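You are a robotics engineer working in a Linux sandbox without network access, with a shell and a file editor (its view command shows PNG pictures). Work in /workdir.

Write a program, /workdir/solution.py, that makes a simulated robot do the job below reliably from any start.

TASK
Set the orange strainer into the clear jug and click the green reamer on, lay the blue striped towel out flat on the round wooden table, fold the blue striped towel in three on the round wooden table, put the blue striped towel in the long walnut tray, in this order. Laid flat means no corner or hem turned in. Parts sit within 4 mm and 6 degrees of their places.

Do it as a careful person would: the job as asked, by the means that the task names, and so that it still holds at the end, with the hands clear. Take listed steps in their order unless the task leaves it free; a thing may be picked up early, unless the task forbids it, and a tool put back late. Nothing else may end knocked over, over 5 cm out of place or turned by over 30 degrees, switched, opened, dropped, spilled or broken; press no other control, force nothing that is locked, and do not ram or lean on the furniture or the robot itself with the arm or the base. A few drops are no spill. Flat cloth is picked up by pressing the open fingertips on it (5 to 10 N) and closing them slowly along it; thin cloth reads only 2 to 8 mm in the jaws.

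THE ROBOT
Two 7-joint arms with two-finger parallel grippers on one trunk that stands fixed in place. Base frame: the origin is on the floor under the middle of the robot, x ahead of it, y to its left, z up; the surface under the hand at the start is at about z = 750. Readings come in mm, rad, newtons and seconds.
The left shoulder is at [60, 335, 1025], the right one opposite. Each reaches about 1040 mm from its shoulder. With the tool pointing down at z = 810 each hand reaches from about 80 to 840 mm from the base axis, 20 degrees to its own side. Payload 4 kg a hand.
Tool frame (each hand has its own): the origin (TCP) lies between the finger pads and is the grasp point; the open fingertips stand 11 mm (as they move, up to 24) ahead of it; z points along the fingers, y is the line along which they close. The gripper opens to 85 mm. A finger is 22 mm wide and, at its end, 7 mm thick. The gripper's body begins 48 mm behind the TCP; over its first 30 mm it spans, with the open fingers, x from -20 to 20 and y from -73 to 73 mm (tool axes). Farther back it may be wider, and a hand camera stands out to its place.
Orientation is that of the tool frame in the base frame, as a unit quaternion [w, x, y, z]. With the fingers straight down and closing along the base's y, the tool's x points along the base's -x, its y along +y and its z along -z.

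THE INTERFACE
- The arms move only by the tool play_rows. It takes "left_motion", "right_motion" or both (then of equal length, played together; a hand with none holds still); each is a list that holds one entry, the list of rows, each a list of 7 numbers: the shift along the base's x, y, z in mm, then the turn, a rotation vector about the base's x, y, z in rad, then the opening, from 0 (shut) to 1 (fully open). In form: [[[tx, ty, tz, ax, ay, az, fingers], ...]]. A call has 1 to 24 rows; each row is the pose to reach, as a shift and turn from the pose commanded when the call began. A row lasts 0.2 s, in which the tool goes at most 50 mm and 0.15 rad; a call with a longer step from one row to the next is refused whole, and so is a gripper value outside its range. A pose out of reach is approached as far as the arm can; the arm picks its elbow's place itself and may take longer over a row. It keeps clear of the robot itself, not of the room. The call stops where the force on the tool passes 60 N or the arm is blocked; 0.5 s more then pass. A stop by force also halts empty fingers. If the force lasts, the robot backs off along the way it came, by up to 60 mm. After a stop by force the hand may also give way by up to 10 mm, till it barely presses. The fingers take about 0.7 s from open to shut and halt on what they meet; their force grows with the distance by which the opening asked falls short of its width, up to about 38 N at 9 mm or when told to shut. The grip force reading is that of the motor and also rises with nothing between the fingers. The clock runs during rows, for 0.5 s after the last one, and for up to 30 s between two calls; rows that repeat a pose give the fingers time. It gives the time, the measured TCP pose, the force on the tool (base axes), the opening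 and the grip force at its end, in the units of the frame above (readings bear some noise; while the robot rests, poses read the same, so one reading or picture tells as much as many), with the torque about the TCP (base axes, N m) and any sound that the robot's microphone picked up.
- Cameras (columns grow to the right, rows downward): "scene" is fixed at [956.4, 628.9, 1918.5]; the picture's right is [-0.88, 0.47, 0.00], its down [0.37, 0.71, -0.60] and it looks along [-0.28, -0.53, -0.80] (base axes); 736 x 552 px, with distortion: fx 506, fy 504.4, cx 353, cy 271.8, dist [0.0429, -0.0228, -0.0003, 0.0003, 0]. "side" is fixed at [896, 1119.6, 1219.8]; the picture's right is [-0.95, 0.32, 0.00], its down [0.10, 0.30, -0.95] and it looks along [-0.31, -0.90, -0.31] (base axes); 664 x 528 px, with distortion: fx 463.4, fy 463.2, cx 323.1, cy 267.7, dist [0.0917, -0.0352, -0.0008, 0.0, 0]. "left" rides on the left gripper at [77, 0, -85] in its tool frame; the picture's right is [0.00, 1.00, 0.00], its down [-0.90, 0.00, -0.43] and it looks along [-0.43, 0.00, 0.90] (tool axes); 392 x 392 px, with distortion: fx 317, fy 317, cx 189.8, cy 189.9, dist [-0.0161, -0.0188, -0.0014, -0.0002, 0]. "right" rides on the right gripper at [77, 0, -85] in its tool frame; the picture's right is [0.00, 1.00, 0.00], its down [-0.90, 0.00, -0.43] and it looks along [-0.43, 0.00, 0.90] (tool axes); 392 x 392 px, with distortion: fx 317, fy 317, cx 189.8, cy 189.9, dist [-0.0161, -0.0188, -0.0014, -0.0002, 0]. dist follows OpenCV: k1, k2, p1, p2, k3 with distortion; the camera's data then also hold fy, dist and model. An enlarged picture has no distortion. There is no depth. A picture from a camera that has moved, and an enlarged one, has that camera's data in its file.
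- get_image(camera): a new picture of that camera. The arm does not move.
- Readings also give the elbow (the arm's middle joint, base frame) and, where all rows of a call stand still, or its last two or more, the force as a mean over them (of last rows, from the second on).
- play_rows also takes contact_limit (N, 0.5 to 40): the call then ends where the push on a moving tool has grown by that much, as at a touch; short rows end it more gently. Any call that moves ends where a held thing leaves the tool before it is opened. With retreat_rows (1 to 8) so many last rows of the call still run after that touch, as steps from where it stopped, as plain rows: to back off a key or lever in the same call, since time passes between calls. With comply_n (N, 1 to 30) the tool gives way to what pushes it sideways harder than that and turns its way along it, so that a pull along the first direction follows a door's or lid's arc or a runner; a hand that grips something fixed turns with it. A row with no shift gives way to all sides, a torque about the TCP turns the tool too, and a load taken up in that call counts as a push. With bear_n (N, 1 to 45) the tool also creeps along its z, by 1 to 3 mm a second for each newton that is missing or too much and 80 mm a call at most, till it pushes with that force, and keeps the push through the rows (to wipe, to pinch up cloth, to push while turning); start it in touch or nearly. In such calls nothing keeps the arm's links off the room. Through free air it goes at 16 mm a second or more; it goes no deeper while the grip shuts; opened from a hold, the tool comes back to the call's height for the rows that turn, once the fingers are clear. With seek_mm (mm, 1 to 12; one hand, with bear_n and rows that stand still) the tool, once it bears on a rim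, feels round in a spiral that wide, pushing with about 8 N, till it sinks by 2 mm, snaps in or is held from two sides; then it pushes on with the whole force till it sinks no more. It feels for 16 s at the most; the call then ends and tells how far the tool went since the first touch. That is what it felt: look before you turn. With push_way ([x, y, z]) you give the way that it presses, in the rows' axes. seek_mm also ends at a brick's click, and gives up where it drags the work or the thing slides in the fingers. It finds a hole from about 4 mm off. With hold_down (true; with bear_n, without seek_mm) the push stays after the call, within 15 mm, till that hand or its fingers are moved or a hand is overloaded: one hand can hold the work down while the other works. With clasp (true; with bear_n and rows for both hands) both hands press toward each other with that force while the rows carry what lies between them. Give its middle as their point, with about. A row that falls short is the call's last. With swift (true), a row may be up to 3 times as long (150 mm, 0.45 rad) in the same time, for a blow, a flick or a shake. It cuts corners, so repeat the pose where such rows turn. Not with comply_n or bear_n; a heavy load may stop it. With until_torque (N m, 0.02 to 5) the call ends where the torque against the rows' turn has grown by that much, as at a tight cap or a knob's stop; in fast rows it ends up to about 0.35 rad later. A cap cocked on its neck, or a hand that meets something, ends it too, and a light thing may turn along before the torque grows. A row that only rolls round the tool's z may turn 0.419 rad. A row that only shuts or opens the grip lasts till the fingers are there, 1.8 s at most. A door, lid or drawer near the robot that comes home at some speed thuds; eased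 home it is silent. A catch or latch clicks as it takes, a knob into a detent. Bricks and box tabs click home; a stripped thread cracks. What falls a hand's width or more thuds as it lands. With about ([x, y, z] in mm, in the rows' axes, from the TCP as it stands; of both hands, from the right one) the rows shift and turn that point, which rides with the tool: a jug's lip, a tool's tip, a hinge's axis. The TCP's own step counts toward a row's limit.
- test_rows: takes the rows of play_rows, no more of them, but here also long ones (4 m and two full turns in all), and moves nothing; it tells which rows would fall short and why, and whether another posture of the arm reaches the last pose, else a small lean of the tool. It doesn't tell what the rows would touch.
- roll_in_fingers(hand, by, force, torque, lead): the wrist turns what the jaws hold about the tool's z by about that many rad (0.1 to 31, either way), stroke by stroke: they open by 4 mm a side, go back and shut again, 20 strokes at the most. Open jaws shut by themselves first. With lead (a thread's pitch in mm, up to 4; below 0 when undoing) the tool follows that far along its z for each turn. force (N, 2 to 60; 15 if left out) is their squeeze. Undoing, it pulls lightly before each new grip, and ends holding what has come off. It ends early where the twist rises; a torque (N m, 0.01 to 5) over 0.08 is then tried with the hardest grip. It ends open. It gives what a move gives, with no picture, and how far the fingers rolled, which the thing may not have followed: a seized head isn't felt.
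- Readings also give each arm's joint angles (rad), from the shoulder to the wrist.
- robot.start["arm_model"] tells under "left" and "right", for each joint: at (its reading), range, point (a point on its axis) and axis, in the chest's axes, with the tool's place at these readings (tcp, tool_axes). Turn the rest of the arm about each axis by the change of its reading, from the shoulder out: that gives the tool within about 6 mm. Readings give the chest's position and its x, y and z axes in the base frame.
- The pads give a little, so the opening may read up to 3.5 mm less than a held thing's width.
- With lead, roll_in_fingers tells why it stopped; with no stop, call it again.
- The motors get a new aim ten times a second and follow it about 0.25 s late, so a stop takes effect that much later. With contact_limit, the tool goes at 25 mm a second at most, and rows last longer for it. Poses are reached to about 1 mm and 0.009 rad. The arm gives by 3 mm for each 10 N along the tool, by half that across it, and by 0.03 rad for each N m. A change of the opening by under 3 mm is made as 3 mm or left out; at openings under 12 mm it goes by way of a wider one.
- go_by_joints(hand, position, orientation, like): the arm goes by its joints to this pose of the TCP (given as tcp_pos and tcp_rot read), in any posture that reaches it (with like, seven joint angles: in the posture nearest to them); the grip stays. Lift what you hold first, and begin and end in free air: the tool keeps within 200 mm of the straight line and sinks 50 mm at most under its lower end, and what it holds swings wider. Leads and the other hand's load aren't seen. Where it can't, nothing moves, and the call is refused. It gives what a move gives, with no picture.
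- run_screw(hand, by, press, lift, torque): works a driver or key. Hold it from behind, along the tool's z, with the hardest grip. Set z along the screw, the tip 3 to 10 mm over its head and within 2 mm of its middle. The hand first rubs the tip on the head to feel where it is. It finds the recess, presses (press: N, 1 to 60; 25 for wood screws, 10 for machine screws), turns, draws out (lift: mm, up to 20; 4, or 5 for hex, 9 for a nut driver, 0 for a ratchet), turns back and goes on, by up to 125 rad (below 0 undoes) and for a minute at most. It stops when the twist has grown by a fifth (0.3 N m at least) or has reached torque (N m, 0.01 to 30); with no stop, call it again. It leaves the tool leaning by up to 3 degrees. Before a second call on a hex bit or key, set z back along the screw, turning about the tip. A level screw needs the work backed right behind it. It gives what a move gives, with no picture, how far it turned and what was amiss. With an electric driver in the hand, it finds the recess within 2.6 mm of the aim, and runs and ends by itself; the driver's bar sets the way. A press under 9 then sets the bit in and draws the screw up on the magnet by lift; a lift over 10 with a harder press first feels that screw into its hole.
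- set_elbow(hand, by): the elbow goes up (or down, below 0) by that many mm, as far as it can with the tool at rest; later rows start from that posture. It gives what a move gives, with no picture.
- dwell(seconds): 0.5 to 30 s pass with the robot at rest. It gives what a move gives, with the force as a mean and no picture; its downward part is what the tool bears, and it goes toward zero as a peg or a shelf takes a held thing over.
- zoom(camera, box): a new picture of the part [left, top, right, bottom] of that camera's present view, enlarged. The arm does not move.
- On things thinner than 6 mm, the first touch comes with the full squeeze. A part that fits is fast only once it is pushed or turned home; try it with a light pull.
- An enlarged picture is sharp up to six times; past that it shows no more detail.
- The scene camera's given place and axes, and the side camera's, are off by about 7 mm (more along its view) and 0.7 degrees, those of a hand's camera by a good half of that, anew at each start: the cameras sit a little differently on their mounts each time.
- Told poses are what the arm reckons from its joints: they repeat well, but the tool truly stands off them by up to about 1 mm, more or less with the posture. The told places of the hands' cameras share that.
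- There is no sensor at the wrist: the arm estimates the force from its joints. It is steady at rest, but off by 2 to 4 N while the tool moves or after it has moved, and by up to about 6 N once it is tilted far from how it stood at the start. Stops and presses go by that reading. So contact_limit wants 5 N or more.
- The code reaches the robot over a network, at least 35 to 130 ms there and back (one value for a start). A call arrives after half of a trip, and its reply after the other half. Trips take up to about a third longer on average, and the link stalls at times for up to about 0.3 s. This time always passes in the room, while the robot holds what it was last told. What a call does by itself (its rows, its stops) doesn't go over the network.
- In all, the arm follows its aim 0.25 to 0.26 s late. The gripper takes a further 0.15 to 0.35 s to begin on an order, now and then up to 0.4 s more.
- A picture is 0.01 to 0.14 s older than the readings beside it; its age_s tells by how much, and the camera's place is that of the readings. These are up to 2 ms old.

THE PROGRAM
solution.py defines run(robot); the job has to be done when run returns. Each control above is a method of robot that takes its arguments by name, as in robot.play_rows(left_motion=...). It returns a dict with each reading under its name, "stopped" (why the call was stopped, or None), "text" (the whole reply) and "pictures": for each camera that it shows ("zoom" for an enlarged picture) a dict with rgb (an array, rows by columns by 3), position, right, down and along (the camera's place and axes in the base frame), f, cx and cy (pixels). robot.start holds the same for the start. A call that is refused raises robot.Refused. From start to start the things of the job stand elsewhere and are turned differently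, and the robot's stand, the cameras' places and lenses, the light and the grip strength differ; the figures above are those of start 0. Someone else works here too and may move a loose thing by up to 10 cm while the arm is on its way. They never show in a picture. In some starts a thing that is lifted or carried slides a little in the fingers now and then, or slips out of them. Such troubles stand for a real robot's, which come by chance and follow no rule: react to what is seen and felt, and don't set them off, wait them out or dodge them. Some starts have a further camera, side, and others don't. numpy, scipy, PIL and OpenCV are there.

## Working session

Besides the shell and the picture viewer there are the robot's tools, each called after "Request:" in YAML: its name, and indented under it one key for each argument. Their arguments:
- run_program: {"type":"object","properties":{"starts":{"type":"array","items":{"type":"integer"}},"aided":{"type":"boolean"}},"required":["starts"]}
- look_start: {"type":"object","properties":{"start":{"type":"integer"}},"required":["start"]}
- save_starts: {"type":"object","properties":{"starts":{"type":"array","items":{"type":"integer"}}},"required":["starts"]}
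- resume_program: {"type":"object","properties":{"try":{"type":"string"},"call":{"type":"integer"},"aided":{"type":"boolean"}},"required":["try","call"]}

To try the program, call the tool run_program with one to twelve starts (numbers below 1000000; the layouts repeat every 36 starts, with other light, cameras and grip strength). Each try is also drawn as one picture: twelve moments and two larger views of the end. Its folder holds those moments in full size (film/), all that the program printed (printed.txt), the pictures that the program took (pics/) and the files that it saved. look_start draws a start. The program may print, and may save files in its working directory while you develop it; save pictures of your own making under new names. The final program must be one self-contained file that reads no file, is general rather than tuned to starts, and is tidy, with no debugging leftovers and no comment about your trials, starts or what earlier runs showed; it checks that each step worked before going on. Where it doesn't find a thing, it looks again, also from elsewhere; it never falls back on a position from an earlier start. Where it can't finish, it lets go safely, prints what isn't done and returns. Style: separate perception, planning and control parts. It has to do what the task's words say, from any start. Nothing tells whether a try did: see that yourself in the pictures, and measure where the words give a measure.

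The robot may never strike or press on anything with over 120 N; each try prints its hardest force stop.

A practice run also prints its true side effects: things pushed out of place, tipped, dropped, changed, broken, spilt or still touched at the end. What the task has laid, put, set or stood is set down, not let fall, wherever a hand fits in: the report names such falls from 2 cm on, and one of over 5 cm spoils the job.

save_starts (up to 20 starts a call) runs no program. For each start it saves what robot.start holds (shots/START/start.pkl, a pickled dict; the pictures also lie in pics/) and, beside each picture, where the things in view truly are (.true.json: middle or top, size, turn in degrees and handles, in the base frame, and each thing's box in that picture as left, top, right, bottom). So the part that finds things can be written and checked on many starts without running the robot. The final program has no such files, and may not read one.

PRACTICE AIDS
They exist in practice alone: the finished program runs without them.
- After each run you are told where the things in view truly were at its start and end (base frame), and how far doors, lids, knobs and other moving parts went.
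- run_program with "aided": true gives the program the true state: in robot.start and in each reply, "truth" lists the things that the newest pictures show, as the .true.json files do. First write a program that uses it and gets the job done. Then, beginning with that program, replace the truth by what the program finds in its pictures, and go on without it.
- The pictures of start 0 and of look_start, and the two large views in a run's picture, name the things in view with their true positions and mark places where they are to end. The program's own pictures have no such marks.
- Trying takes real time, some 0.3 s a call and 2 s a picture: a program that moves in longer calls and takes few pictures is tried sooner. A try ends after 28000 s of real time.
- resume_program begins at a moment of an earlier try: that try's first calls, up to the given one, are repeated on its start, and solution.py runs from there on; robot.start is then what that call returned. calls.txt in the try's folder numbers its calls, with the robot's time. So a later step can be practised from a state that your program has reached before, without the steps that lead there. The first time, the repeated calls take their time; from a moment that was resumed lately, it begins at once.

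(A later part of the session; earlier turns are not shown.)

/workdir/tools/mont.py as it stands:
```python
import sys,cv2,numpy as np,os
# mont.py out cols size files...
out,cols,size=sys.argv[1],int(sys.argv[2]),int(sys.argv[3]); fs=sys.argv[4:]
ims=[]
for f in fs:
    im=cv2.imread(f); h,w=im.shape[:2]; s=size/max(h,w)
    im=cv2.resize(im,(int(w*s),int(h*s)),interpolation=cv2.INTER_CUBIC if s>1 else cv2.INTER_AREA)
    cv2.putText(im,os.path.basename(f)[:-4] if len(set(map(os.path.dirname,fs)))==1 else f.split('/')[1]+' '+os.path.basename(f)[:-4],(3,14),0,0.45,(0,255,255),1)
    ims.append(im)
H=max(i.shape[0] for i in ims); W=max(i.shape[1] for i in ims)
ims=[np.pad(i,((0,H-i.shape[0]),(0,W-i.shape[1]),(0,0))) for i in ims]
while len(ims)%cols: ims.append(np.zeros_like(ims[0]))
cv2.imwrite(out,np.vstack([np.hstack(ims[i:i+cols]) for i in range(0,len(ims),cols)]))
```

```bash
cd /workdir; for s in 1 12 24 13 3 0 2 7; do echo "=== $s"; grep -v '^    ' runs/022_start$s/log.txt | grep -v '>> pinch\|>> let_go' | cut -c1-260; done
```

```text
=== 1
lane [-435.   10.] 0.0
## shape 1 A0.225 236x195 h[136] cut 0 [([386, -228], 63, 0), ([472, -213], 211, 0), ([505, -261], 101, 0), ([590, -228], 179, 0), ([612, -204], 136, 0), ([589, -69], 104, 1)] T[[376, -125, 756], [385, -233, 753], [514, -195, 780], [583, -105, 751]] top817 ope
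>> draw_out call 11 t26
>> take_trailing_corner call 20 t58
## shape 2 A0.258 332x154 h[] cut 223 [([403, -73], 91, 1)] T[[484, -164, 751], [402, -74, 754], [660, -260, 751], [783, -305, 755]] top802 open0.36
== take_trailing_corner -> False
## shape 3 A0.353 470x153 h[] cut 0 [([756, -318], 193, 0), ([779, -322], 198, 0), ([802, -323], 43, 0), ([403, -69], 92, 1)] T[[484, -164, 751], [402, -74, 754], [659, -260, 751], [769, -324, 752]] top801 open0.38
>> draw_out call 31 t80
>> take_trailing_corner call 42 t120
## shape 4 A0.321 359x159 h[] cut 233 [([389, -122], 136, 0), ([434, -23], 132, 0), ([391, -42], 115, 0)] T[[603, -218, 751], [801, -305, 757], [533, -146, 751], [421, -69, 752]] top782 open0.44
== take_trailing_corner -> True
>> lay_doubled call 51 t144
>> take_ear call 56 t157
## shape 5 A0.203 221x170 h[] cut 462 [([535, -34], 97, 1)] T[[557, -296, 751], [336, -419, 755], [533, -47, 763], [361, 57, 761]] top786 open0.55
!! take_ear: StepFailed('the corner beside the held one is not to be seen')
failed the corner beside the held one is not to be seen
>> put_down_what_is_held call 61 t166
## shape 6 A0.509 439x230 h[] cut 172 [([557, -289], 90, 1), ([536, -33], 99, 1)] T[[557, -296, 751], [336, -419, 755], [532, -48, 764], [357, 60, 760]] top781 open0.56
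## shape 7 A0.540 483x231 h[253, 235] cut 0 [([326, -395], 91, 0), ([346, -406], 87, 0), ([557, -289], 91, 1), ([538, -32], 94, 1), ([337, 74], 68, 0)] T[[557, -296, 751], [336, -419, 755], [532, -48, 764], [357, 60, 760]] top781 open0.56
>> draw_out call 74 t190
>> take_trailing_corner call 83 t226
## shape 8 A0.247 335x142 h[] cut 206 [([500, -58], 133, 0), ([391, -88], 77, 1)] T[[444, -115, 756], [394, -93, 751], [732, -298, 751], [786, -301, 776]] top800 open0.36
== take_trailing_corner -> False
## shape 9 A0.353 479x144 h[] cut 0 [([821, -327], 54, 0), ([498, -52], 126, 0), ([392, -88], 79, 1)] T[[446, -115, 756], [395, -94, 751], [736, -300, 751], [783, -322, 763]] top799 open0.37
>> draw_out call 94 t247
>> take_trailing_corner call 104 t288
## shape 10 A0.262 306x169 h[] cut 245 [([439, -88], 117, 0), ([441, -120], 120, 0), ([457, -155], 159, 0), ([639, -143], 144, 0), ([445, -33], 104, 1)] T[[603, -195, 751], [797, -308, 755], [460, -166, 751], [440, -41, 751]] top797 open0.36
== take_trailing_corner -> False
## shape 11 A0.344 441x169 h[] cut 0 [([434, -57], 111, 0), ([442, -110], 142, 0), ([462, -158], 178, 0), ([511, -257], 122, 0), ([807, -285], 25, 0), ([442, -25], 90, 0)] T[[603, -195, 751], [806, -294, 751], [460, -166, 751], [441, -41, 751]] top796 open0.36
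>> draw_out call 115 t311
>> take_trailing_corner call 124 t348
## shape 12 A0.273 362x149 h[] cut 226 [([412, -145], 181, 0), ([356, -81], 65, 0)] T[[474, -184, 751], [360, -86, 751], [707, -185, 751], [790, -301, 783]] top804 open0.38
== take_trailing_corner -> True
>> lay_doubled call 132 t371
>> take_ear call 137 t384
## shape 13 A0.210 297x171 h[] cut 534 [([521, -53], 104, 0)] T[[519, -48, 754], [332, 60, 770], [553, -307, 751], [334, -423, 758]] top787 open0.50
!! take_ear: StepFailed('the corner beside the held one is not to be seen')
failed the corner beside the held one is not to be seen
>> put_down_what_is_held call 142 t394
## shape 14 A0.467 429x209 h[] cut 136 [([553, -303], 94, 1), ([520, -44], 111, 0)] T[[519, -48, 754], [328, 57, 756], [553, -307, 751], [334, -423, 758]] top785 open0.51
## shape 15 A0.492 483x223 h[235] cut 0 [([335, -411], 30, 0), ([340, -418], 16, 0), ([555, -302], 92, 1), ([520, -43], 118, 0), ([329, 63], 25, 0)] T[[519, -48, 754], [328, 57, 756], [553, -307, 751], [334, -423, 758]] top785 open0.51
=== 12
lane [-435.   10.] 0.0
## shape 1 A0.217 234x196 h[135] cut 0 [([493, -437], 67, 0), ([580, -414], 228, 0), ([611, -467], 99, 0), ([720, -411], 127, 0), ([696, -275], 102, 1), ([555, -312], 119, 0)] T[[476, -325, 756], [485, -433, 753], [614, -395, 780], [683, -305, 751]] top817 ope
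>> draw_out call 11 t26
>> take_trailing_corner call 18 t55
## shape 2 A0.239 332x148 h[] cut 93 [([539, -369], 124, 0), ([663, -442], 44, 0), ([746, -459], 103, 1), ([604, -279], 186, 0), ([527, -265], 90, 1)] T[[581, -387, 755], [525, -258, 753], [754, -457, 751], [888, -498, 768]] top807 open0.36
== take_trailing_corner -> False
## shape 3 A0.337 442x143 h[] cut 0 [([551, -353], 141, 0), ([560, -360], 195, 0), ([575, -372], 203, 0), ([904, -515], 75, 0), ([910, -489], 95, 0), ([631, -277], 212, 0)] T[[582, -387, 755], [525, -258, 753], [753, -457, 752], [885, -501, 751]] top807 open0.
>> draw_out call 29 t77
!! draw_out: Slipped('what was held has slipped')
failed what was held has slipped
>> put_down_what_is_held call 35 t100
## shape 4 A0.259 385x144 h[] cut 43 [([363, -254], 75, 0), ([466, -301], 5, 0), ([508, -330], 171, 0), ([550, -373], 149, 0), ([629, -387], 174, 0), ([682, -410], 64, 0)] T[[402, -278, 752], [342, -225, 736], [540, -377, 751], [676, -389, 751]] top814 open0.2
## shape 5 A0.267 387x147 h[] cut 0 [([366, -255], 102, 0), ([438, -296], 355, 0), ([464, -310], 165, 0), ([519, -333], 200, 0), ([527, -352], 126, 0), ([549, -376], 153, 0)] T[[402, -278, 752], [342, -225, 736], [540, -377, 751], [676, -389, 751]] top814 open
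>> draw_out call 47 t120
>> take_trailing_corner call 56 t156
## shape 6 A0.353 323x185 h[] cut 200 [([609, -198], 129, 0), ([523, -232], 103, 0), ([519, -247], 106, 0)] T[[699, -398, 751], [910, -500, 775], [587, -364, 751], [525, -235, 760]] top793 open0.43
== take_trailing_corner -> False
## shape 7 A0.444 479x172 h[] cut 17 [([887, -504], 89, 0), ([915, -508], 81, 0), ([587, -186], 113, 0)] T[[699, -398, 751], [919, -509, 751], [587, -364, 751], [526, -235, 760]] top780 open0.45
## shape 8 A0.415 466x170 h[] cut 133 [([924, -506], 33, 0), ([542, -222], 75, 0)] T[[699, -398, 751], [919, -509, 751], [587, -364, 751], [526, -235, 760]] top780 open0.45
## shape 9 A0.434 468x169 h[] cut 0 [([891, -507], 75, 0), ([928, -506], 1, 0), ([607, -193], 124, 0)] T[[699, -398, 751], [919, -509, 751], [587, -364, 751], [526, -235, 760]] top780 open0.45
>> draw_out call 75 t187
>> take_trailing_corner call 83 t219
## shape 10 A0.226 290x136 h[] cut 150 [([715, -435], 216, 0), ([685, -340], 164, 0), ([560, -293], 117, 0), ([526, -343], 206, 0), ([506, -372], 110, 0)] T[[573, -334, 751], [506, -356, 754], [789, -392, 751], [881, -453, 751]] top788 open0.34
== take_trailing_corner -> False
## shape 11 A0.345 448x139 h[] cut 47 [([914, -515], 153, 0), ([567, -280], 101, 1), ([512, -370], 110, 0)] T[[574, -334, 751], [507, -356, 754], [789, -392, 751], [884, -436, 751]] top787 open0.35
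## shape 12 A0.330 435x134 h[] cut 0 [([932, -500], 84, 0), ([565, -282], 103, 1), ([512, -374], 100, 0)] T[[574, -334, 751], [507, -356, 754], [789, -392, 751], [884, -436, 751]] top787 open0.35
>> draw_out call 98 t248
!! pinch: StepFailed('an arm fell short of its path')
!! draw_out: StepFailed('an arm fell short of its path')
failed an arm fell short of its path
>> put_down_what_is_held call 102 t262
!! let_go: StepFailed('an arm fell short of its path')
!! put_down_what_is_held: StepFailed('an arm fell short of its path')
=== 24
lane [-435.   10.] 0.0
## shape 1 A0.208 237x194 h[136] cut 0 [([529, -214], 105, 0), ([537, -240], 71, 0), ([633, -220], 40, 0), ([624, -193], 133, 0), ([646, -185], 88, 0), ([662, -162], 247, 0)] T[[526, -125, 756], [535, -233, 753], [664, -195, 780], [733, -105, 751]] top817 open
>> draw_out call 11 t30
>> take_trailing_corner call 19 t61
## shape 2 A0.300 304x192 h[] cut 171 [([608, -36], 139, 0), ([552, -58], 85, 1)] T[[622, -153, 751], [551, -63, 751], [805, -234, 751], [945, -314, 752]] top798 open0.42
== take_trailing_corner -> False
## shape 3 A0.427 492x180 h[] cut 0 [([977, -323], 46, 0), ([598, -43], 131, 0), ([556, -67], 93, 1)] T[[623, -153, 751], [552, -63, 751], [805, -234, 751], [939, -309, 751]] top797 open0.43
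>> draw_out call 30 t82
>> take_trailing_corner call 40 t124
## shape 4 A0.261 267x178 h[] cut 116 [([828, -138], 157, 0), ([794, -114], 155, 0), ([591, -59], 66, 0), ([572, -162], 75, 1)] T[[749, -206, 751], [942, -313, 796], [574, -168, 751], [612, -46, 751]] top796 open0.41
== take_trailing_corner -> False
## shape 5 A0.407 178x477 h[] cut 0 [([699, -265], 149, 0), ([1000, -326], 4, 0), ([661, -31], 122, 0), ([599, -70], 60, 0), ([666, -120], 220, 0), ([603, -135], 119, 0)] T[[749, -206, 751], [970, -312, 768], [574, -168, 751], [612, -46, 751]] top787 open0.42
>> draw_out call 51 t143
>> take_trailing_corner call 58 t171
## shape 6 A0.121 192x122 h[121] cut 58 [([668, -234], 89, 1), ([734, -222], 48, 0), ([727, -198], 123, 0), ([726, -187], 5, 0), ([805, -209], 35, 0), ([754, -104], 162, 0)] T[[684, -202, 751], [641, -162, 768], [909, -280, 766], [814, -229, 752]] top815 open0
== take_trailing_corner -> False
## shape 7 A0.307 404x163 h[] cut 0 [([666, -230], 94, 1), ([938, -361], 160, 0), ([1003, -333], 50, 0), ([882, -180], 173, 0), ([799, -131], 229, 0), ([785, -120], 142, 0)] T[[683, -202, 751], [641, -161, 768], [909, -296, 797], [812, -232, 752]] top814 open0
>> draw_out call 69 t191
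>> take_trailing_corner call 78 t232
## shape 8 A0.223 259x189 h[] cut 136 [([583, -242], 30, 0), ([698, -263], 189, 0), ([765, -229], 162, 0), ([833, -126], 122, 0), ([756, -130], 145, 0), ([747, -107], 110, 0)] T[[981, -245, 752], [817, -229, 755], [605, -111, 751], [581, -247, 751]] top803 ope
== take_trailing_corner -> False
## shape 9 A0.403 439x189 h[125] cut 10 [([631, -260], 163, 0), ([997, -259], 91, 1), ([728, -105], 201, 0), ([682, -82], 120, 0), ([605, -113], 75, 1), ([638, -159], 204, 0)] T[[983, -249, 751], [817, -229, 755], [605, -111, 751], [581, -247, 751]] top803 ope
## shape 10 A0.403 408x184 h[] cut 43 [([586, -247], 127, 0), ([939, -330], 175, 0), ([980, -336], 78, 1), ([989, -256], 94, 1), ([717, -100], 195, 0), ([604, -113], 81, 1)] T[[983, -249, 751], [817, -229, 755], [605, -111, 751], [581, -247, 751]] top803 open0
## shape 11 A0.388 424x182 h[] cut 0 [([611, -252], 78, 0), ([982, -339], 87, 1), ([991, -259], 93, 1), ([720, -107], 213, 0), ([681, -81], 117, 0), ([604, -113], 76, 1)] T[[983, -249, 751], [817, -229, 755], [605, -111, 751], [581, -247, 751]] top803 open0.42
>> draw_out call 97 t264
>> take_trailing_corner call 106 t300
## shape 12 A0.315 345x163 h[136] cut 113 [([531, -168], 125, 0), ([709, -256], 156, 0), ([772, -140], 166, 0), ([521, -32], 90, 1)] T[[519, -39, 757], [663, -186, 751], [940, -306, 798], [794, -219, 751]] top798 open0.45
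== take_trailing_corner -> True
>> lay_doubled call 114 t319
>> take_ear call 119 t332
## shape 13 A0.209 295x179 h[] cut 546 [([692, -131], 114, 0)] T[[489, 69, 780], [644, -116, 751], [471, -441, 771], [695, -296, 761]] top780 open0.50
>> lay_from_hem call 127 t356
!! let_go: StepFailed('an arm fell short of its path')
!! lay_from_hem: StepFailed('an arm fell short of its path')
failed an arm fell short of its path
>> put_down_what_is_held call 132 t373
## shape 14 A0.789 429x294 h[] cut 43 [([891, -321], 125, 0), ([929, -214], 145, 0), ([895, -32], 20, 0), ([872, -43], 74, 0), ([523, -86], 112, 0)] T[[886, -27, 760], [856, -261, 751], [520, -370, 756], [517, -84, 751]] top779 open0.79
## shape 15 A0.782 429x293 h[292] cut 0 [([526, -374], 87, 1), ([891, -318], 129, 0), ([931, -212], 139, 0), ([895, -32], 15, 0), ([525, -85], 112, 0)] T[[886, -27, 760], [856, -261, 751], [520, -370, 756], [517, -84, 751]] top779 open0.79
=== 13
lane [-435.   10.] 0.0
## shape 1 A0.154 170x196 h[140] cut 0 [([587, -217], 54, 0), ([639, -201], 105, 0), ([662, -206], 221, 0), ([661, -233], 244, 0), ([643, -266], 115, 0), ([652, -311], 112, 0)] T[[526, -175, 756], [535, -283, 753], [664, -245, 780], [733, -155, 751]] top817 op
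>> draw_out call 11 t25
>> take_trailing_corner call 18 t54
## shape 2 A0.269 303x157 h[] cut 143 [([598, -242], 123, 0), ([567, -129], 94, 1)] T[[642, -230, 751], [564, -133, 754], [817, -320, 751], [941, -351, 771]] top799 open0.37
== take_trailing_corner -> False
## shape 3 A0.377 472x151 h[124] cut 0 [([968, -387], 57, 0), ([703, -127], 199, 0), ([686, -122], 197, 0), ([564, -135], 91, 1)] T[[642, -230, 751], [564, -133, 754], [818, -320, 751], [946, -356, 751]] top798 open0.39
>> draw_out call 29 t76
!! pinch: StepFailed('an arm fell short of its path')
!! draw_out: StepFailed('an arm fell short of its path')
failed an arm fell short of its path
>> put_down_what_is_held call 33 t95
## shape 4 A0.366 473x143 h[] cut 0 [([920, -383], 175, 0), ([969, -385], 55, 0), ([698, -127], 204, 0), ([677, -120], 195, 0), ([568, -129], 82, 1)] T[[644, -232, 751], [566, -130, 758], [818, -320, 751], [947, -355, 751]] top801 open0.38
>> draw_out call 43 t114
!! pinch: StepFailed('an arm fell short of its path')
!! draw_out: StepFailed('an arm fell short of its path')
failed an arm fell short of its path
>> put_down_what_is_held call 47 t129
## shape 5 A0.363 478x142 h[] cut 0 [([627, -245], 151, 0), ([650, -245], 241, 0), ([701, -286], 157, 0), ([920, -383], 176, 0), ([970, -384], 55, 0), ([698, -128], 204, 0)] T[[644, -232, 751], [561, -130, 751], [818, -320, 751], [947, -355, 751]] top802 open0
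>> draw_out call 57 t147
>> take_trailing_corner call 67 t184
## shape 6 A0.337 312x175 h[] cut 146 [([628, -59], 120, 0), ([541, -110], 118, 0)] T[[809, -234, 751], [940, -365, 785], [684, -197, 751], [540, -112, 763]] top790 open0.42
== take_trailing_corner -> True
>> lay_doubled call 75 t208
!! lay_doubled: Slipped('what was held has slipped')
failed what was held has slipped
>> put_down_what_is_held call 76 t213
## shape 7 A0.256 354x153 h[] cut 0 [([522, -224], 14, 0), ([568, -259], 135, 0), ([705, -256], 170, 0), ([738, -239], 168, 0), ([808, -230], 49, 0), ([566, -99], 157, 0)] T[[697, -177, 754], [803, -234, 751], [585, -224, 751], [522, -152, 751]] top803 open0.2
>> draw_out call 87 t241
>> take_trailing_corner call 94 t269
## shape 8 A0.262 280x157 h[] cut 158 [([617, -102], 148, 0), ([582, -107], 122, 0), ([544, -160], 103, 1)] T[[768, -244, 751], [948, -363, 765], [670, -230, 751], [556, -153, 752]] top803 open0.36
== take_trailing_corner -> False
## shape 9 A0.356 436x151 h[] cut 0 [([645, -279], 0, 0), ([714, -354], 149, 0), ([933, -359], 64, 0), ([610, -104], 144, 0), ([573, -111], 126, 0), ([543, -165], 116, 0)] T[[769, -244, 751], [945, -370, 751], [670, -230, 751], [556, -153, 752]] top794 open0.3
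=== 3
lane [-435.   10.] 0.0
## shape 1 A0.202 227x196 h[135] cut 0 [([491, -328], 82, 0), ([495, -339], 129, 0), ([486, -369], 19, 0), ([580, -366], 63, 0), ([582, -325], 206, 0), ([588, -296], 234, 0)] T[[476, -275, 756], [485, -383, 753], [614, -345, 780], [683, -255, 751]] top817 open
>> draw_out call 11 t25
>> take_trailing_corner call 19 t53
## shape 2 A0.334 347x177 h[165] cut 154 [([476, -306], 88, 1), ([544, -370], 119, 0), ([706, -430], 117, 0), ([624, -212], 131, 0), ([591, -205], 137, 0)] T[[651, -297, 751], [479, -306, 754], [781, -369, 751], [902, -469, 757]] top790 open0.44
== take_trailing_corner -> False
## shape 3 A0.434 462x175 h[164] cut 0 [([480, -307], 79, 1), ([552, -365], 121, 0), ([853, -471], 172, 0), ([913, -474], 74, 0), ([808, -300], 170, 0), ([744, -248], 138, 0)] T[[652, -298, 751], [479, -307, 754], [784, -368, 751], [898, -461, 751]] top789 ope
>> draw_out call 30 t74
>> take_trailing_corner call 39 t106
## shape 4 A0.292 278x200 h[217] cut 183 [([580, -354], 108, 0), ([669, -412], 177, 0), ([621, -162], 34, 0)] T[[734, -361, 753], [903, -463, 778], [633, -352, 751], [623, -153, 759]] top790 open0.38
== take_trailing_corner -> False
## shape 5 A0.378 414x190 h[146] cut 0 [([584, -343], 103, 0), ([665, -399], 167, 0), ([911, -485], 55, 0), ([913, -421], 135, 0), ([681, -176], 141, 0), ([633, -173], 85, 0)] T[[734, -361, 753], [900, -484, 751], [633, -352, 751], [622, -153, 758]] top785 ope
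>> draw_out call 50 t126
>> take_trailing_corner call 59 t164
## shape 6 A0.298 240x238 h[] cut 209 [([614, -251], 171, 0), ([529, -262], 79, 1)] T[[651, -295, 757], [530, -264, 751], [671, -343, 751], [865, -432, 752]] top793 open0.42
== take_trailing_corner -> False
## shape 7 A0.418 215x382 h[] cut 0 [([873, -466], 184, 0), ([913, -450], 64, 0), ([535, -262], 80, 1)] T[[653, -296, 757], [532, -265, 751], [672, -344, 751], [865, -432, 751]] top789 open0.43
>> draw_out call 70 t185
>> take_trailing_corner call 81 t227
## shape 8 A0.361 358x166 h[] cut 158 [([610, -381], 190, 0), ([603, -171], 137, 0), ([458, -213], 91, 1)] T[[766, -378, 752], [911, -450, 773], [582, -299, 751], [460, -214, 754]] top784 open0.48
== take_trailing_corner -> True
>> lay_doubled call 89 t250
>> take_ear call 94 t263
## shape 9 A0.283 282x234 h[225] cut 591 [([676, -239], 108, 0), ([497, -113], 159, 0)] T[[656, -453, 751], [447, -584, 752], [668, -244, 751], [440, -83, 775]] top781 open0.57
>> lay_from_hem call 103 t284
!! lay_from_hem: Slipped('what was held has slipped')
failed what was held has slipped
>> put_down_what_is_held call 105 t296
## shape 10 A0.721 429x283 h[285] cut 0 [([397, -475], 83, 1), ([759, -465], 73, 0), ([707, -180], 91, 1), ([336, -202], 101, 1)] T[[311, -209, 711], [394, -477, 752], [754, -462, 751], [704, -183, 751]] top775 open0.76
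>> lay_from_hem call 120 t332
!! lay_from_hem: StepFailed('an arm fell short of its path')
failed an arm fell short of its path
>> put_down_what_is_held call 121 t338
!! put_down_what_is_held: StepFailed('stopped in row 5 (left hand): the arm was blocked; the commanded pose is now the measured one')
=== 0
lane [-435.   10.] 0.0
## shape 1 A0.229 243x195 h[137] cut 0 [([434, -333], 90, 0), ([521, -317], 226, 0), ([549, -366], 103, 0), ([658, -307], 128, 0), ([637, -173], 97, 1), ([499, -208], 148, 0)] T[[426, -225, 756], [435, -333, 753], [564, -295, 780], [633, -205, 751]] top817 ope
>> draw_out call 11 t24
>> take_trailing_corner call 19 t51
## shape 2 A0.269 292x180 h[194] cut 123 [([430, -297], 85, 0), ([617, -405], 124, 0), ([700, -343], 146, 0), ([710, -287], 133, 0), ([572, -177], 135, 0), ([552, -172], 156, 0)] T[[577, -170, 751], [434, -290, 753], [716, -280, 751], [846, -404, 764]] top791 
== take_trailing_corner -> False
## shape 3 A0.374 465x171 h[135] cut 0 [([430, -292], 82, 0), ([863, -418], 46, 0), ([714, -280], 130, 0), ([574, -173], 135, 0), ([544, -160], 133, 0), ([432, -233], 129, 0)] T[[577, -170, 751], [434, -291, 753], [716, -280, 751], [835, -417, 751]] top791 ope
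>> draw_out call 30 t72
>> take_trailing_corner call 39 t110
## shape 4 A0.348 330x183 h[] cut 164 [([457, -262], 138, 0), ([502, -306], 163, 0), ([675, -202], 184, 0), ([509, -146], 132, 0), ([448, -187], 112, 0)] T[[752, -361, 751], [850, -380, 751], [526, -258, 751], [482, -196, 754]] top797 open0.45
== take_trailing_corner -> False
## shape 5 A0.466 475x184 h[] cut 0 [([459, -259], 136, 0), ([822, -435], 129, 0), ([865, -414], 86, 1), ([449, -178], 109, 0)] T[[752, -361, 751], [846, -368, 752], [526, -258, 751], [482, -196, 754]] top783 open0.47
>> draw_out call 50 t130
!! pinch: StepFailed('an arm fell short of its path')
!! draw_out: StepFailed('an arm fell short of its path')
failed an arm fell short of its path
>> put_down_what_is_held call 54 t147
## shape 6 A0.465 476x184 h[] cut 0 [([460, -251], 144, 0), ([821, -435], 128, 0), ([866, -413], 86, 1), ([511, -132], 131, 0), ([453, -186], 130, 0)] T[[752, -361, 751], [846, -368, 753], [527, -257, 751], [485, -190, 755]] top782 open0.47
>> draw_out call 64 t166
>> take_trailing_corner call 75 t207
## shape 7 A0.315 324x166 h[174] cut 151 [([431, -268], 92, 0), ([721, -275], 186, 0), ([534, -142], 118, 0)] T[[543, -155, 751], [434, -257, 768], [802, -370, 751], [852, -419, 756]] top792 open0.42
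== take_trailing_corner -> False
## shape 8 A0.413 474x162 h[167] cut 0 [([434, -254], 98, 1), ([844, -449], 118, 0), ([868, -419], 60, 0), ([790, -322], 151, 0), ([531, -132], 109, 0)] T[[548, -156, 751], [439, -255, 772], [799, -379, 751], [842, -435, 754]] top779 open0.43
>> draw_out call 86 t228
>> take_trailing_corner call 95 t261
## shape 9 A0.213 180x222 h[155] cut 97 [([553, -319], 99, 0), ([744, -306], 135, 0), ([573, -169], 102, 0), ([568, -295], 201, 0)] T[[679, -332, 758], [856, -418, 774], [539, -302, 754], [580, -224, 754]] top796 open0.34
== take_trailing_corner -> False
## shape 10 A0.332 179x387 h[157] cut 0 [([543, -307], 76, 0), ([864, -418], 79, 0), ([880, -371], 104, 0), ([646, -168], 186, 0), ([632, -152], 120, 0), ([575, -158], 85, 0)] T[[681, -334, 756], [855, -424, 751], [540, -309, 756], [580, -224, 754]] top795 ope
=== 2
lane [-435.   10.] 0.0
## shape 1 A0.200 236x197 h[137] cut 0 [([495, -326], 76, 0), ([583, -310], 76, 0), ([584, -296], 114, 0), ([580, -272], 134, 0), ([593, -248], 162, 0), ([614, -279], 253, 0)] T[[476, -225, 756], [485, -333, 753], [614, -295, 780], [683, -205, 751]] top817 ope
>> draw_out call 11 t26
>> take_trailing_corner call 19 t54
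## shape 2 A0.262 307x169 h[] cut 145 [([705, -177], 126, 0), ([513, -173], 88, 1)] T[[572, -251, 751], [510, -174, 753], [747, -340, 751], [886, -397, 768]] top805 open0.38
== take_trailing_corner -> False
## shape 3 A0.383 465x160 h[] cut 0 [([655, -344], 171, 0), ([911, -423], 59, 0), ([855, -316], 193, 0), ([690, -169], 123, 0), ([514, -173], 93, 1)] T[[572, -251, 751], [510, -174, 753], [748, -339, 751], [882, -408, 751]] top803 open0.40
>> draw_out call 30 t76
>> take_trailing_corner call 39 t116
## shape 4 A0.398 331x198 h[] cut 199 [] T[[733, -316, 751], [896, -406, 787], [576, -260, 755], [482, -150, 760]] top787 open0.49
== take_trailing_corner -> True
>> lay_doubled call 47 t139
>> take_ear call 52 t152
## shape 5 A0.211 222x192 h[] cut 416 [([656, -164], 89, 1)] T[[659, -396, 752], [452, -531, 765], [650, -165, 751], [437, -35, 779]] top788 open0.56
>> lay_from_hem call 62 t178
!! let_go: StepFailed('an arm fell short of its path')
!! lay_from_hem: StepFailed('an arm fell short of its path')
failed an arm fell short of its path
>> put_down_what_is_held call 67 t197
## shape 6 A0.922 448x297 h[238, 333] cut 54 [([406, -379], 97, 1), ([840, -405], 97, 1), ([855, -168], 127, 0), ([843, -155], 140, 0), ([473, -86], 156, 0)] T[[425, -83, 751], [397, -379, 751], [833, -400, 751], [843, -142, 757]] top779 open0.94
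## shape 7 A0.924 448x300 h[239, 305] cut 0 [([403, -379], 87, 0), ([839, -408], 92, 1), ([859, -173], 130, 0), ([821, -142], 150, 0), ([432, -80], 91, 1)] T[[425, -83, 751], [397, -379, 751], [833, -400, 751], [843, -142, 757]] top779 open0.94
>> lay_from_hem call 84 t238
!! let_go: StepFailed('an arm fell short of its path')
!! lay_from_hem: StepFailed('an arm fell short of its path')
failed an arm fell short of its path
>> put_down_what_is_held call 89 t256
## shape 8 A0.919 418x301 h[291, 299] cut 0 [([441, -422], 91, 1), ([856, -424], 86, 1), ([856, -131], 94, 1), ([443, -125], 94, 1)] T[[819, -132, 759], [818, -418, 759], [438, -421, 758], [441, -132, 751]] top761 open0.95
!! pinch: StepFailed('an arm fell short of its path')
failed an arm fell short of its path
>> put_down_what_is_held call 102 t292
## shape 9 A0.897 414x301 h[292, 314] cut 0 [([448, -422], 120, 0), ([826, -431], 89, 1), ([835, -139], 94, 1), ([430, -127], 104, 1)] T[[797, -139, 759], [791, -425, 760], [430, -418, 751], [424, -130, 751]] top765 open0.91
!! pinch: Slipped('what was held has slipped')
failed what was held has slipped
>> put_down_what_is_held call 113 t320
## shape 10 A0.877 408x300 h[294] cut 0 [([432, -413], 122, 0), ([813, -416], 88, 1), ([814, -120], 92, 1), ([447, -124], 110, 0)] T[[776, -123, 760], [777, -410, 760], [421, -411, 751], [445, -144, 751]] top778 open0.90
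=== 7
lane [-435.   10.] 0.0
## shape 1 A0.202 237x196 h[140] cut 0 [([441, -284], 67, 0), ([523, -254], 127, 0), ([544, -200], 237, 0), ([568, -230], 244, 0), ([551, -256], 122, 0), ([557, -308], 114, 0)] T[[426, -175, 756], [435, -283, 753], [564, -245, 780], [633, -155, 751]] top817 op
>> draw_out call 11 t25
>> take_trailing_corner call 19 t55
## shape 2 A0.289 290x190 h[] cut 193 [([619, -117], 131, 0), ([446, -123], 85, 1)] T[[523, -197, 751], [447, -123, 751], [724, -239, 751], [834, -348, 769]] top792 open0.43
== take_trailing_corner -> False
## shape 3 A0.434 477x178 h[] cut 0 [([650, -339], 167, 0), ([815, -372], 187, 0), ([863, -370], 43, 0), ([612, -108], 134, 0), ([453, -123], 92, 1)] T[[523, -197, 751], [447, -123, 751], [724, -238, 751], [827, -360, 751]] top791 open0.44
>> draw_out call 30 t77
!! pinch: Slipped('what was held has slipped')
!! draw_out: Slipped('what was held has slipped')
failed what was held has slipped
>> put_down_what_is_held call 35 t97
## shape 4 A0.414 476x177 h[] cut 0 [([814, -371], 185, 0), ([864, -369], 44, 0), ([614, -110], 126, 0), ([460, -118], 66, 0)] T[[523, -198, 751], [450, -120, 751], [724, -238, 751], [827, -360, 751]] top793 open0.42
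>> draw_out call 44 t115
!! pinch: StepFailed('an arm fell short of its path')
!! draw_out: StepFailed('an arm fell short of its path')
failed an arm fell short of its path
>> put_down_what_is_held call 48 t131
## shape 5 A0.415 471x176 h[] cut 0 [([646, -337], 164, 0), ([686, -347], 174, 0), ([815, -371], 183, 0), ([864, -364], 48, 0), ([603, -108], 131, 0), ([456, -121], 80, 1)] T[[521, -200, 751], [449, -126, 763], [723, -236, 751], [827, -360, 751]] top792 open0.
>> draw_out call 58 t148
>> take_trailing_corner call 69 t187
## shape 6 A0.347 279x219 h[] cut 190 [] T[[668, -262, 751], [857, -360, 765], [524, -209, 751], [449, -114, 760]] top782 open0.49
== take_trailing_corner -> True
>> lay_doubled call 77 t209
>> take_ear call 82 t222
!! take_ear: StepFailed('an arm fell short of its path')
failed an arm fell short of its path
>> put_down_what_is_held call 86 t232
## shape 7 A0.511 427x226 h[193] cut 148 [([599, -369], 97, 1), ([613, -129], 88, 1), ([463, -28], 136, 0)] T[[592, -370, 751], [412, -469, 753], [602, -130, 751], [384, -2, 760]] top783 open0.55
## shape 8 A0.535 472x227 h[181, 193] cut 0 [([422, -460], 97, 0), ([440, -445], 208, 0), ([600, -368], 98, 1), ([613, -132], 91, 1), ([463, -30], 159, 0), ([413, 0], 92, 0)] T[[592, -370, 751], [412, -469, 753], [602, -130, 751], [384, -2, 760]] top783 open0.
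>> draw_out call 99 t252
>> take_trailing_corner call 108 t287
## shape 9 A0.169 287x117 h[] cut 118 [([550, -235], 115, 0), ([586, -123], 131, 0), ([440, -146], 43, 0)] T[[559, -240, 751], [437, -146, 756], [774, -300, 751], [855, -375, 766]] top808 open0.30
== take_trailing_corner -> False
## shape 10 A0.284 479x114 h[] cut 0 [([572, -231], 25, 0), ([639, -301], 354, 0), ([793, -392], 126, 0), ([868, -379], 69, 0), ([877, -356], 83, 0), ([786, -272], 171, 0)] T[[559, -241, 751], [437, -144, 752], [775, -300, 751], [853, -377, 751]] top808 open0.
```

```bash
cd /workdir && python3 tools/mont.py view/m.png 6 330 runs/022_start{0,2}/shape*.jpg; ls runs/022_start0
```

```text
calls.txt
film
film.png
log.txt
pics
printed.txt
shape01.jpg
shape02.jpg
shape03.jpg
shape04.jpg
shape05.jpg
shape06.jpg
shape07.jpg
shape08.jpg
shape09.jpg
shape10.jpg
solution.py
```

View /workdir/view/m.png

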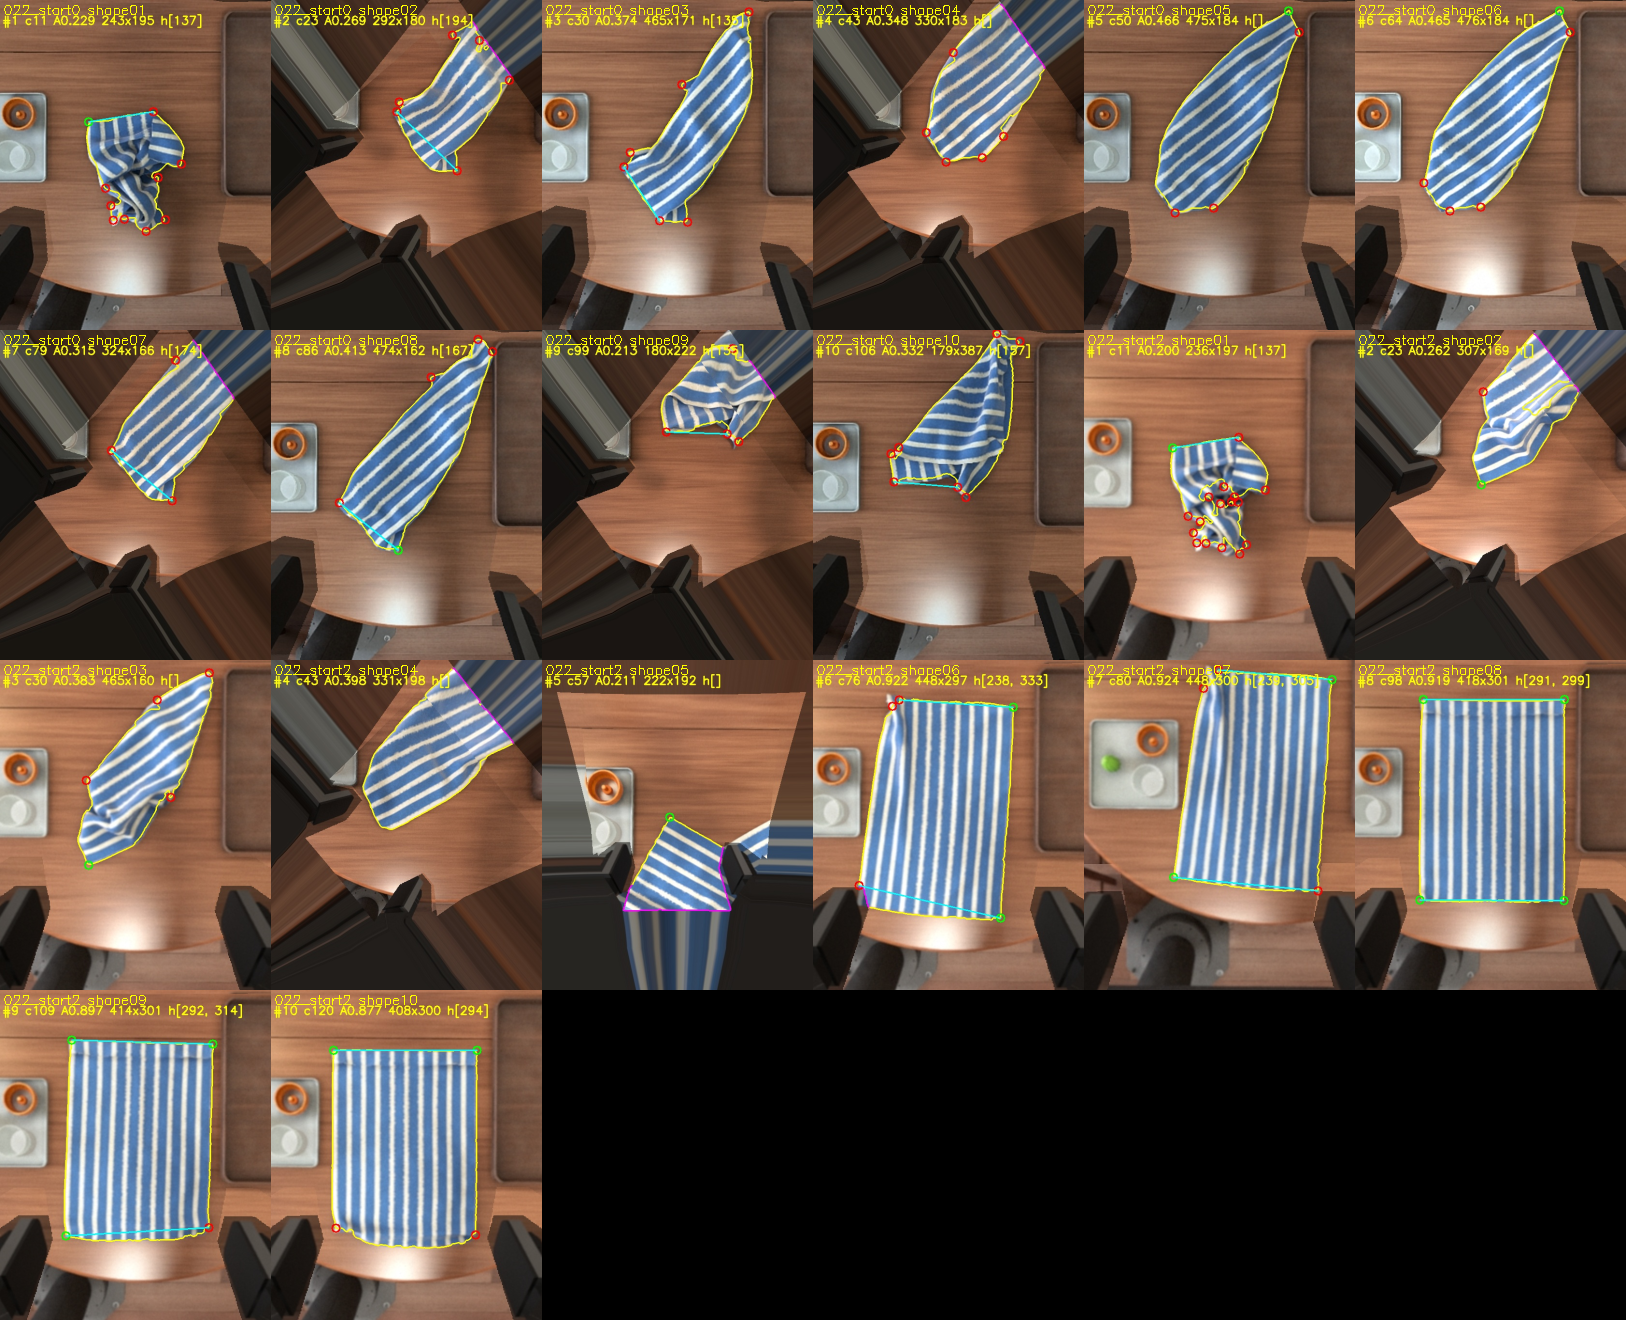

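```bash
cd /workdir && for s in 1 12 24 13 3 0 2 7; do echo "=== $s"; grep -B3 '^!! \(pinch\|let_go\|lay_from_hem\|lay_doubled\|draw_out: Slip\|take_ear: StepFailed(.an\)' runs/022_start$s/log.txt | grep '^    ' | cut -c1-330; done
```

```text
=== 1
=== 12
     33   94.1 n1 | r [ 557.1 -278.8  774.6] F[ 0.1 -0.5 11.1] w2.1 g6
     34   95.5 n3 | r [ 555.3 -279.4  793.9] F[ 3.   0.9 -1.2] w2.1 g5
     35  100.0 n19 | r [ 470.2 -263.4 1148.2] F[ 1.7 -1.  -1. ] w0.0 g0 stopped in row 18 (right hand): the held thing left the tool
    100  256.8 n16 | r [ 573.7 -310.8  798.7] F[ 2.8 -1.3  0.5] w45.1 g0
    101  258.9 n8 | r [ 574.2 -311.5  773.6] F[ 1.8 -1.5  9.6] w45.5 g2
    102  261.7 n1 | r [ 575.8 -311.7  776.5] F[ 2.8 -1.1 14. ] w3.5 g25
    105  265.7 n1 | r [ 575.6 -311.9  777. ] F[ 4.6 -0.8  7.8] w3.5 g24
    106  269.4 n5 | r [ 575.9 -311.9  779.7] F[ 2.7 -0.8 -0.5] w61.9 g0
    107  270.8 n4 | r [ 573.6 -312.1  832.5] F[2.8 0.1 0.7] w61.9 g0
=== 24
    130  368.5 n2 | l [848.4 -44.7 781.3] F[ 2.2  1.4 -1.9] w2.4 g19 | r [ 851.7 -292.5  780.4] F[0.1 2.1 1.2] w2.8 g12
    131  370.1 n5 | l [848.4 -44.1 791.4] F[ 1.9  0.5 -0.4] w62.4 g0 | r [ 852.2 -292.3  784.4] F[0.1 1.9 1.7] w62.0 g0
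    132  372.9 n5 | l [881.5 -43.4 824.7] F[ 2.6  0.5 -1.5] w62.4 g0 | r [ 887.3 -293.3  826.5] F[ 0.6  0.5 -0.3] w62.0 g0 left hand out of reach, approached as far as the arm can: row 4 (row 4: joint 4 at its end (1 is at the shoulder)
=== 13
     31   86.7 n19 | r [ 590.  -149.1  798.9] F[ 0.3 -1.   1.5] w45.6 g0
     32   88.9 n8 | r [ 591.2 -148.9  774.1] F[-0.5 -1.1 11.8] w45.9 g1
     33   94.7 n1 | r [ 593.1 -147.8  776.5] F[-0.2 -0.5 13. ] w2.4 g11
     45  124.7 n19 | r [ 594.5 -144.   799. ] F[ 0.9 -1.6  2.6] w45.6 g0
     46  126.9 n8 | r [ 595.3 -144.2  773.8] F[-0.1 -2.3 11.1] w45.9 g2
     47  128.7 n1 | r [ 596.7 -143.8  776.5] F[ 0.  -1.9 12.8] w9.7 g28
     76  212.9 n15 | l [ 740.7  -20.9 1059. ] F[-2.5 -0.5  1.2] w0.3 g0 | r [ 773.9 -447.1 1060.1] F[-1.1 -0.1  0.2] w2.4 g30 stopped in row 15 (left hand): the held thing left the tool
=== 3
    104  290.7 n24 | l [ 329.  -194.6 1198.3] F[-0.8 -1.1  0.5] w2.0 g4 | r [ 330.1 -442.2 1197.8] F[-0.2  0.1 -1.1] w2.8 g22
    105  296.2 n24 | l [ 778.6 -192.4  802.7] F[-0.3 -1.   0.7] w0.0 g18 | r [ 779.4 -437.7  800.9] F[-7.3  3.6 -0.9] w2.8 g22 stopped in row 24 (left hand): the held thing left the tool
    120  332.2 n3 | l [ 688.  -195.9  796.4] F[-1.4  0.6  1.1] w2.0 g22 | r [ 735.6 -448.7  793.5] F[-0.1  0.7 -2.9] w2.4 g22
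    121  337.5 n17 | l [ 463.  -196.2 1140.3] F[ -7.8  -3.9 -21.8] w2.4 g22 | r [ 483.1 -446.2 1159.1] F[-0.2  1.1 -2.5] w2.4 g22
=== 0
     52  142.3 n20 | r [ 478.4 -189.6  798.3] F[-0.3  0.1 -0.3] w46.1 g0
     53  144.4 n8 | r [ 479.  -188.9  773.1] F[-1.1 -0.3 10.1] w46.7 g2
     54  147.2 n1 | r [ 480.4 -187.5  775.8] F[-1.5 -0.5 15.3] w2.9 g38
=== 2
     65  192.7 n2 | l [ 798.2 -157.1  781.9] F[0.7 0.3 0. ] w2.4 g15 | r [ 806.4 -378.1  779.9] F[ 0.3 -0.3  1.6] w2.4 g34
     66  195.2 n5 | l [ 799.  -156.1  792.6] F[-0.9  1.  -0.6] w62.4 g0 | r [ 806.1 -378.3  780.7] F[ 0.3 -0.7  1.5] w62.8 g0
     67  196.9 n5 | l [ 832.9 -156.6  816.5] F[ 0.1  0.  -0.4] w62.4 g0 | r [ 839.3 -378.2  795.4] F[ 0.1 -2.2 -1.2] w62.8 g0 right hand out of reach, approached as far as the arm can: row 3 (row 3: joint 4 at its end (1 is at the shoulder)
     87  250.7 n2 | l [ 799.  -137.3  781.1] F[-1.8 -1.3  1.8] w2.8 g4 | r [ 805.1 -399.2  780.1] F[-0.2 -1.6  0.5] w3.2 g6
     88  252.4 n5 | l [ 798.4 -135.9  791.5] F[-0.3  0.4  1.1] w62.0 g0 | r [ 805.2 -398.7  780.6] F[ 0.7 -1.9 -0.2] w61.6 g0
     89  255.5 n5 | l [ 831.8 -135.3  851.2] F[ 0.4  0.5 -0.5] w62.0 g0 | r [ 838.5 -398.5  831.6] F[ 1.9 -4.1 -0.3] w61.6 g0 right hand out of reach, approached as far as the arm can: row 5 (row 5: joint 4 at its end (1 is at the shoulder)
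    100  284.4 n8 | l [ 463.5 -146.7  773.2] F[-1.7  1.   6.2] w45.2 g1 | r [ 462.2 -403.   773. ] F[-1.9 -1.3  9.6] w46.8 g2
    101  290.6 n1 | l [ 464.7 -148.4  775.4] F[ 0.4 -1.   7.8] w2.4 g34 | r [ 465.2 -402.5  775.6] F[ 1.1  0.  14.6] w2.4 g10
    102  291.8 n3 | l [ 462.8 -146.6  793.8] F[-0.6 -2.8 -1.3] w2.4 g34 | r [ 461.3 -401.8  793.3] F[ 0.2  1.7 -3.7] w2.4 g11
    111  312.9 n8 | l [ 452.4 -150.1  772.9] F[-0.9  1.1  5.1] w46.0 g1 | r [ 464.5 -393.   773.2] F[0.  0.  8.7] w46.4 g2
    112  318.5 n1 | l [ 452.5 -151.4  775.2] F[-2.5  1.1  7.2] w5.2 g5 | r [ 464.6 -393.8  776.1] F[-2.7 -4.5 14.1] w1.2 g2
    113  319.7 n3 | l [ 452.  -149.6  793.3] F[-1.  -0.2 -1.4] w2.8 g30 | r [ 464.  -392.2  793.9] F[ 0.3 -3.  -0.6] w0.8 g0 stopped in row 3 (right hand): the held thing left the tool
=== 7
     33   90.6 n8 | r [ 481.2 -135.   773.5] F[-0.7 -0.2  9.4] w46.9 g2
     34   96.1 n1 | r [ 483.4 -131.8  776.3] F[ 1.4  1.9 14.5] w0.0 g3
     35   97.2 n3 | r [ 480.7 -135.2  794.5] F[ 0.7 -0.9  0. ] w0.0 g0 stopped in row 3 (right hand): the held thing left the tool
     46  126.0 n18 | r [ 482.3 -138.5  798.8] F[0.6 0.6 1.6] w46.2 g0
     47  128.1 n8 | r [ 483.  -138.2  773.3] F[ 0.  -1.  11.5] w46.9 g2
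     48  130.7 n1 | r [ 484.  -136.7  776.7] F[ 0.5 -0.5 15.2] w2.7 g16
     83  226.4 n13 | r [ 474.  -277.   943.3] F[0.7 1.4 1.1] w75.5 g0
     84  229.5 n13 | r [ 531.  -139.9  933.2] F[1.8 1.7 0.6] w85.3 g0
     86  231.7 n7 | r [ 479.7 -122.2  934.5] F[ 2.9 -2.   6.9] w85.3 g0 right hand out of reach, approached as far as the arm can: row 7 (row 7: the arm would meet the other arm
```

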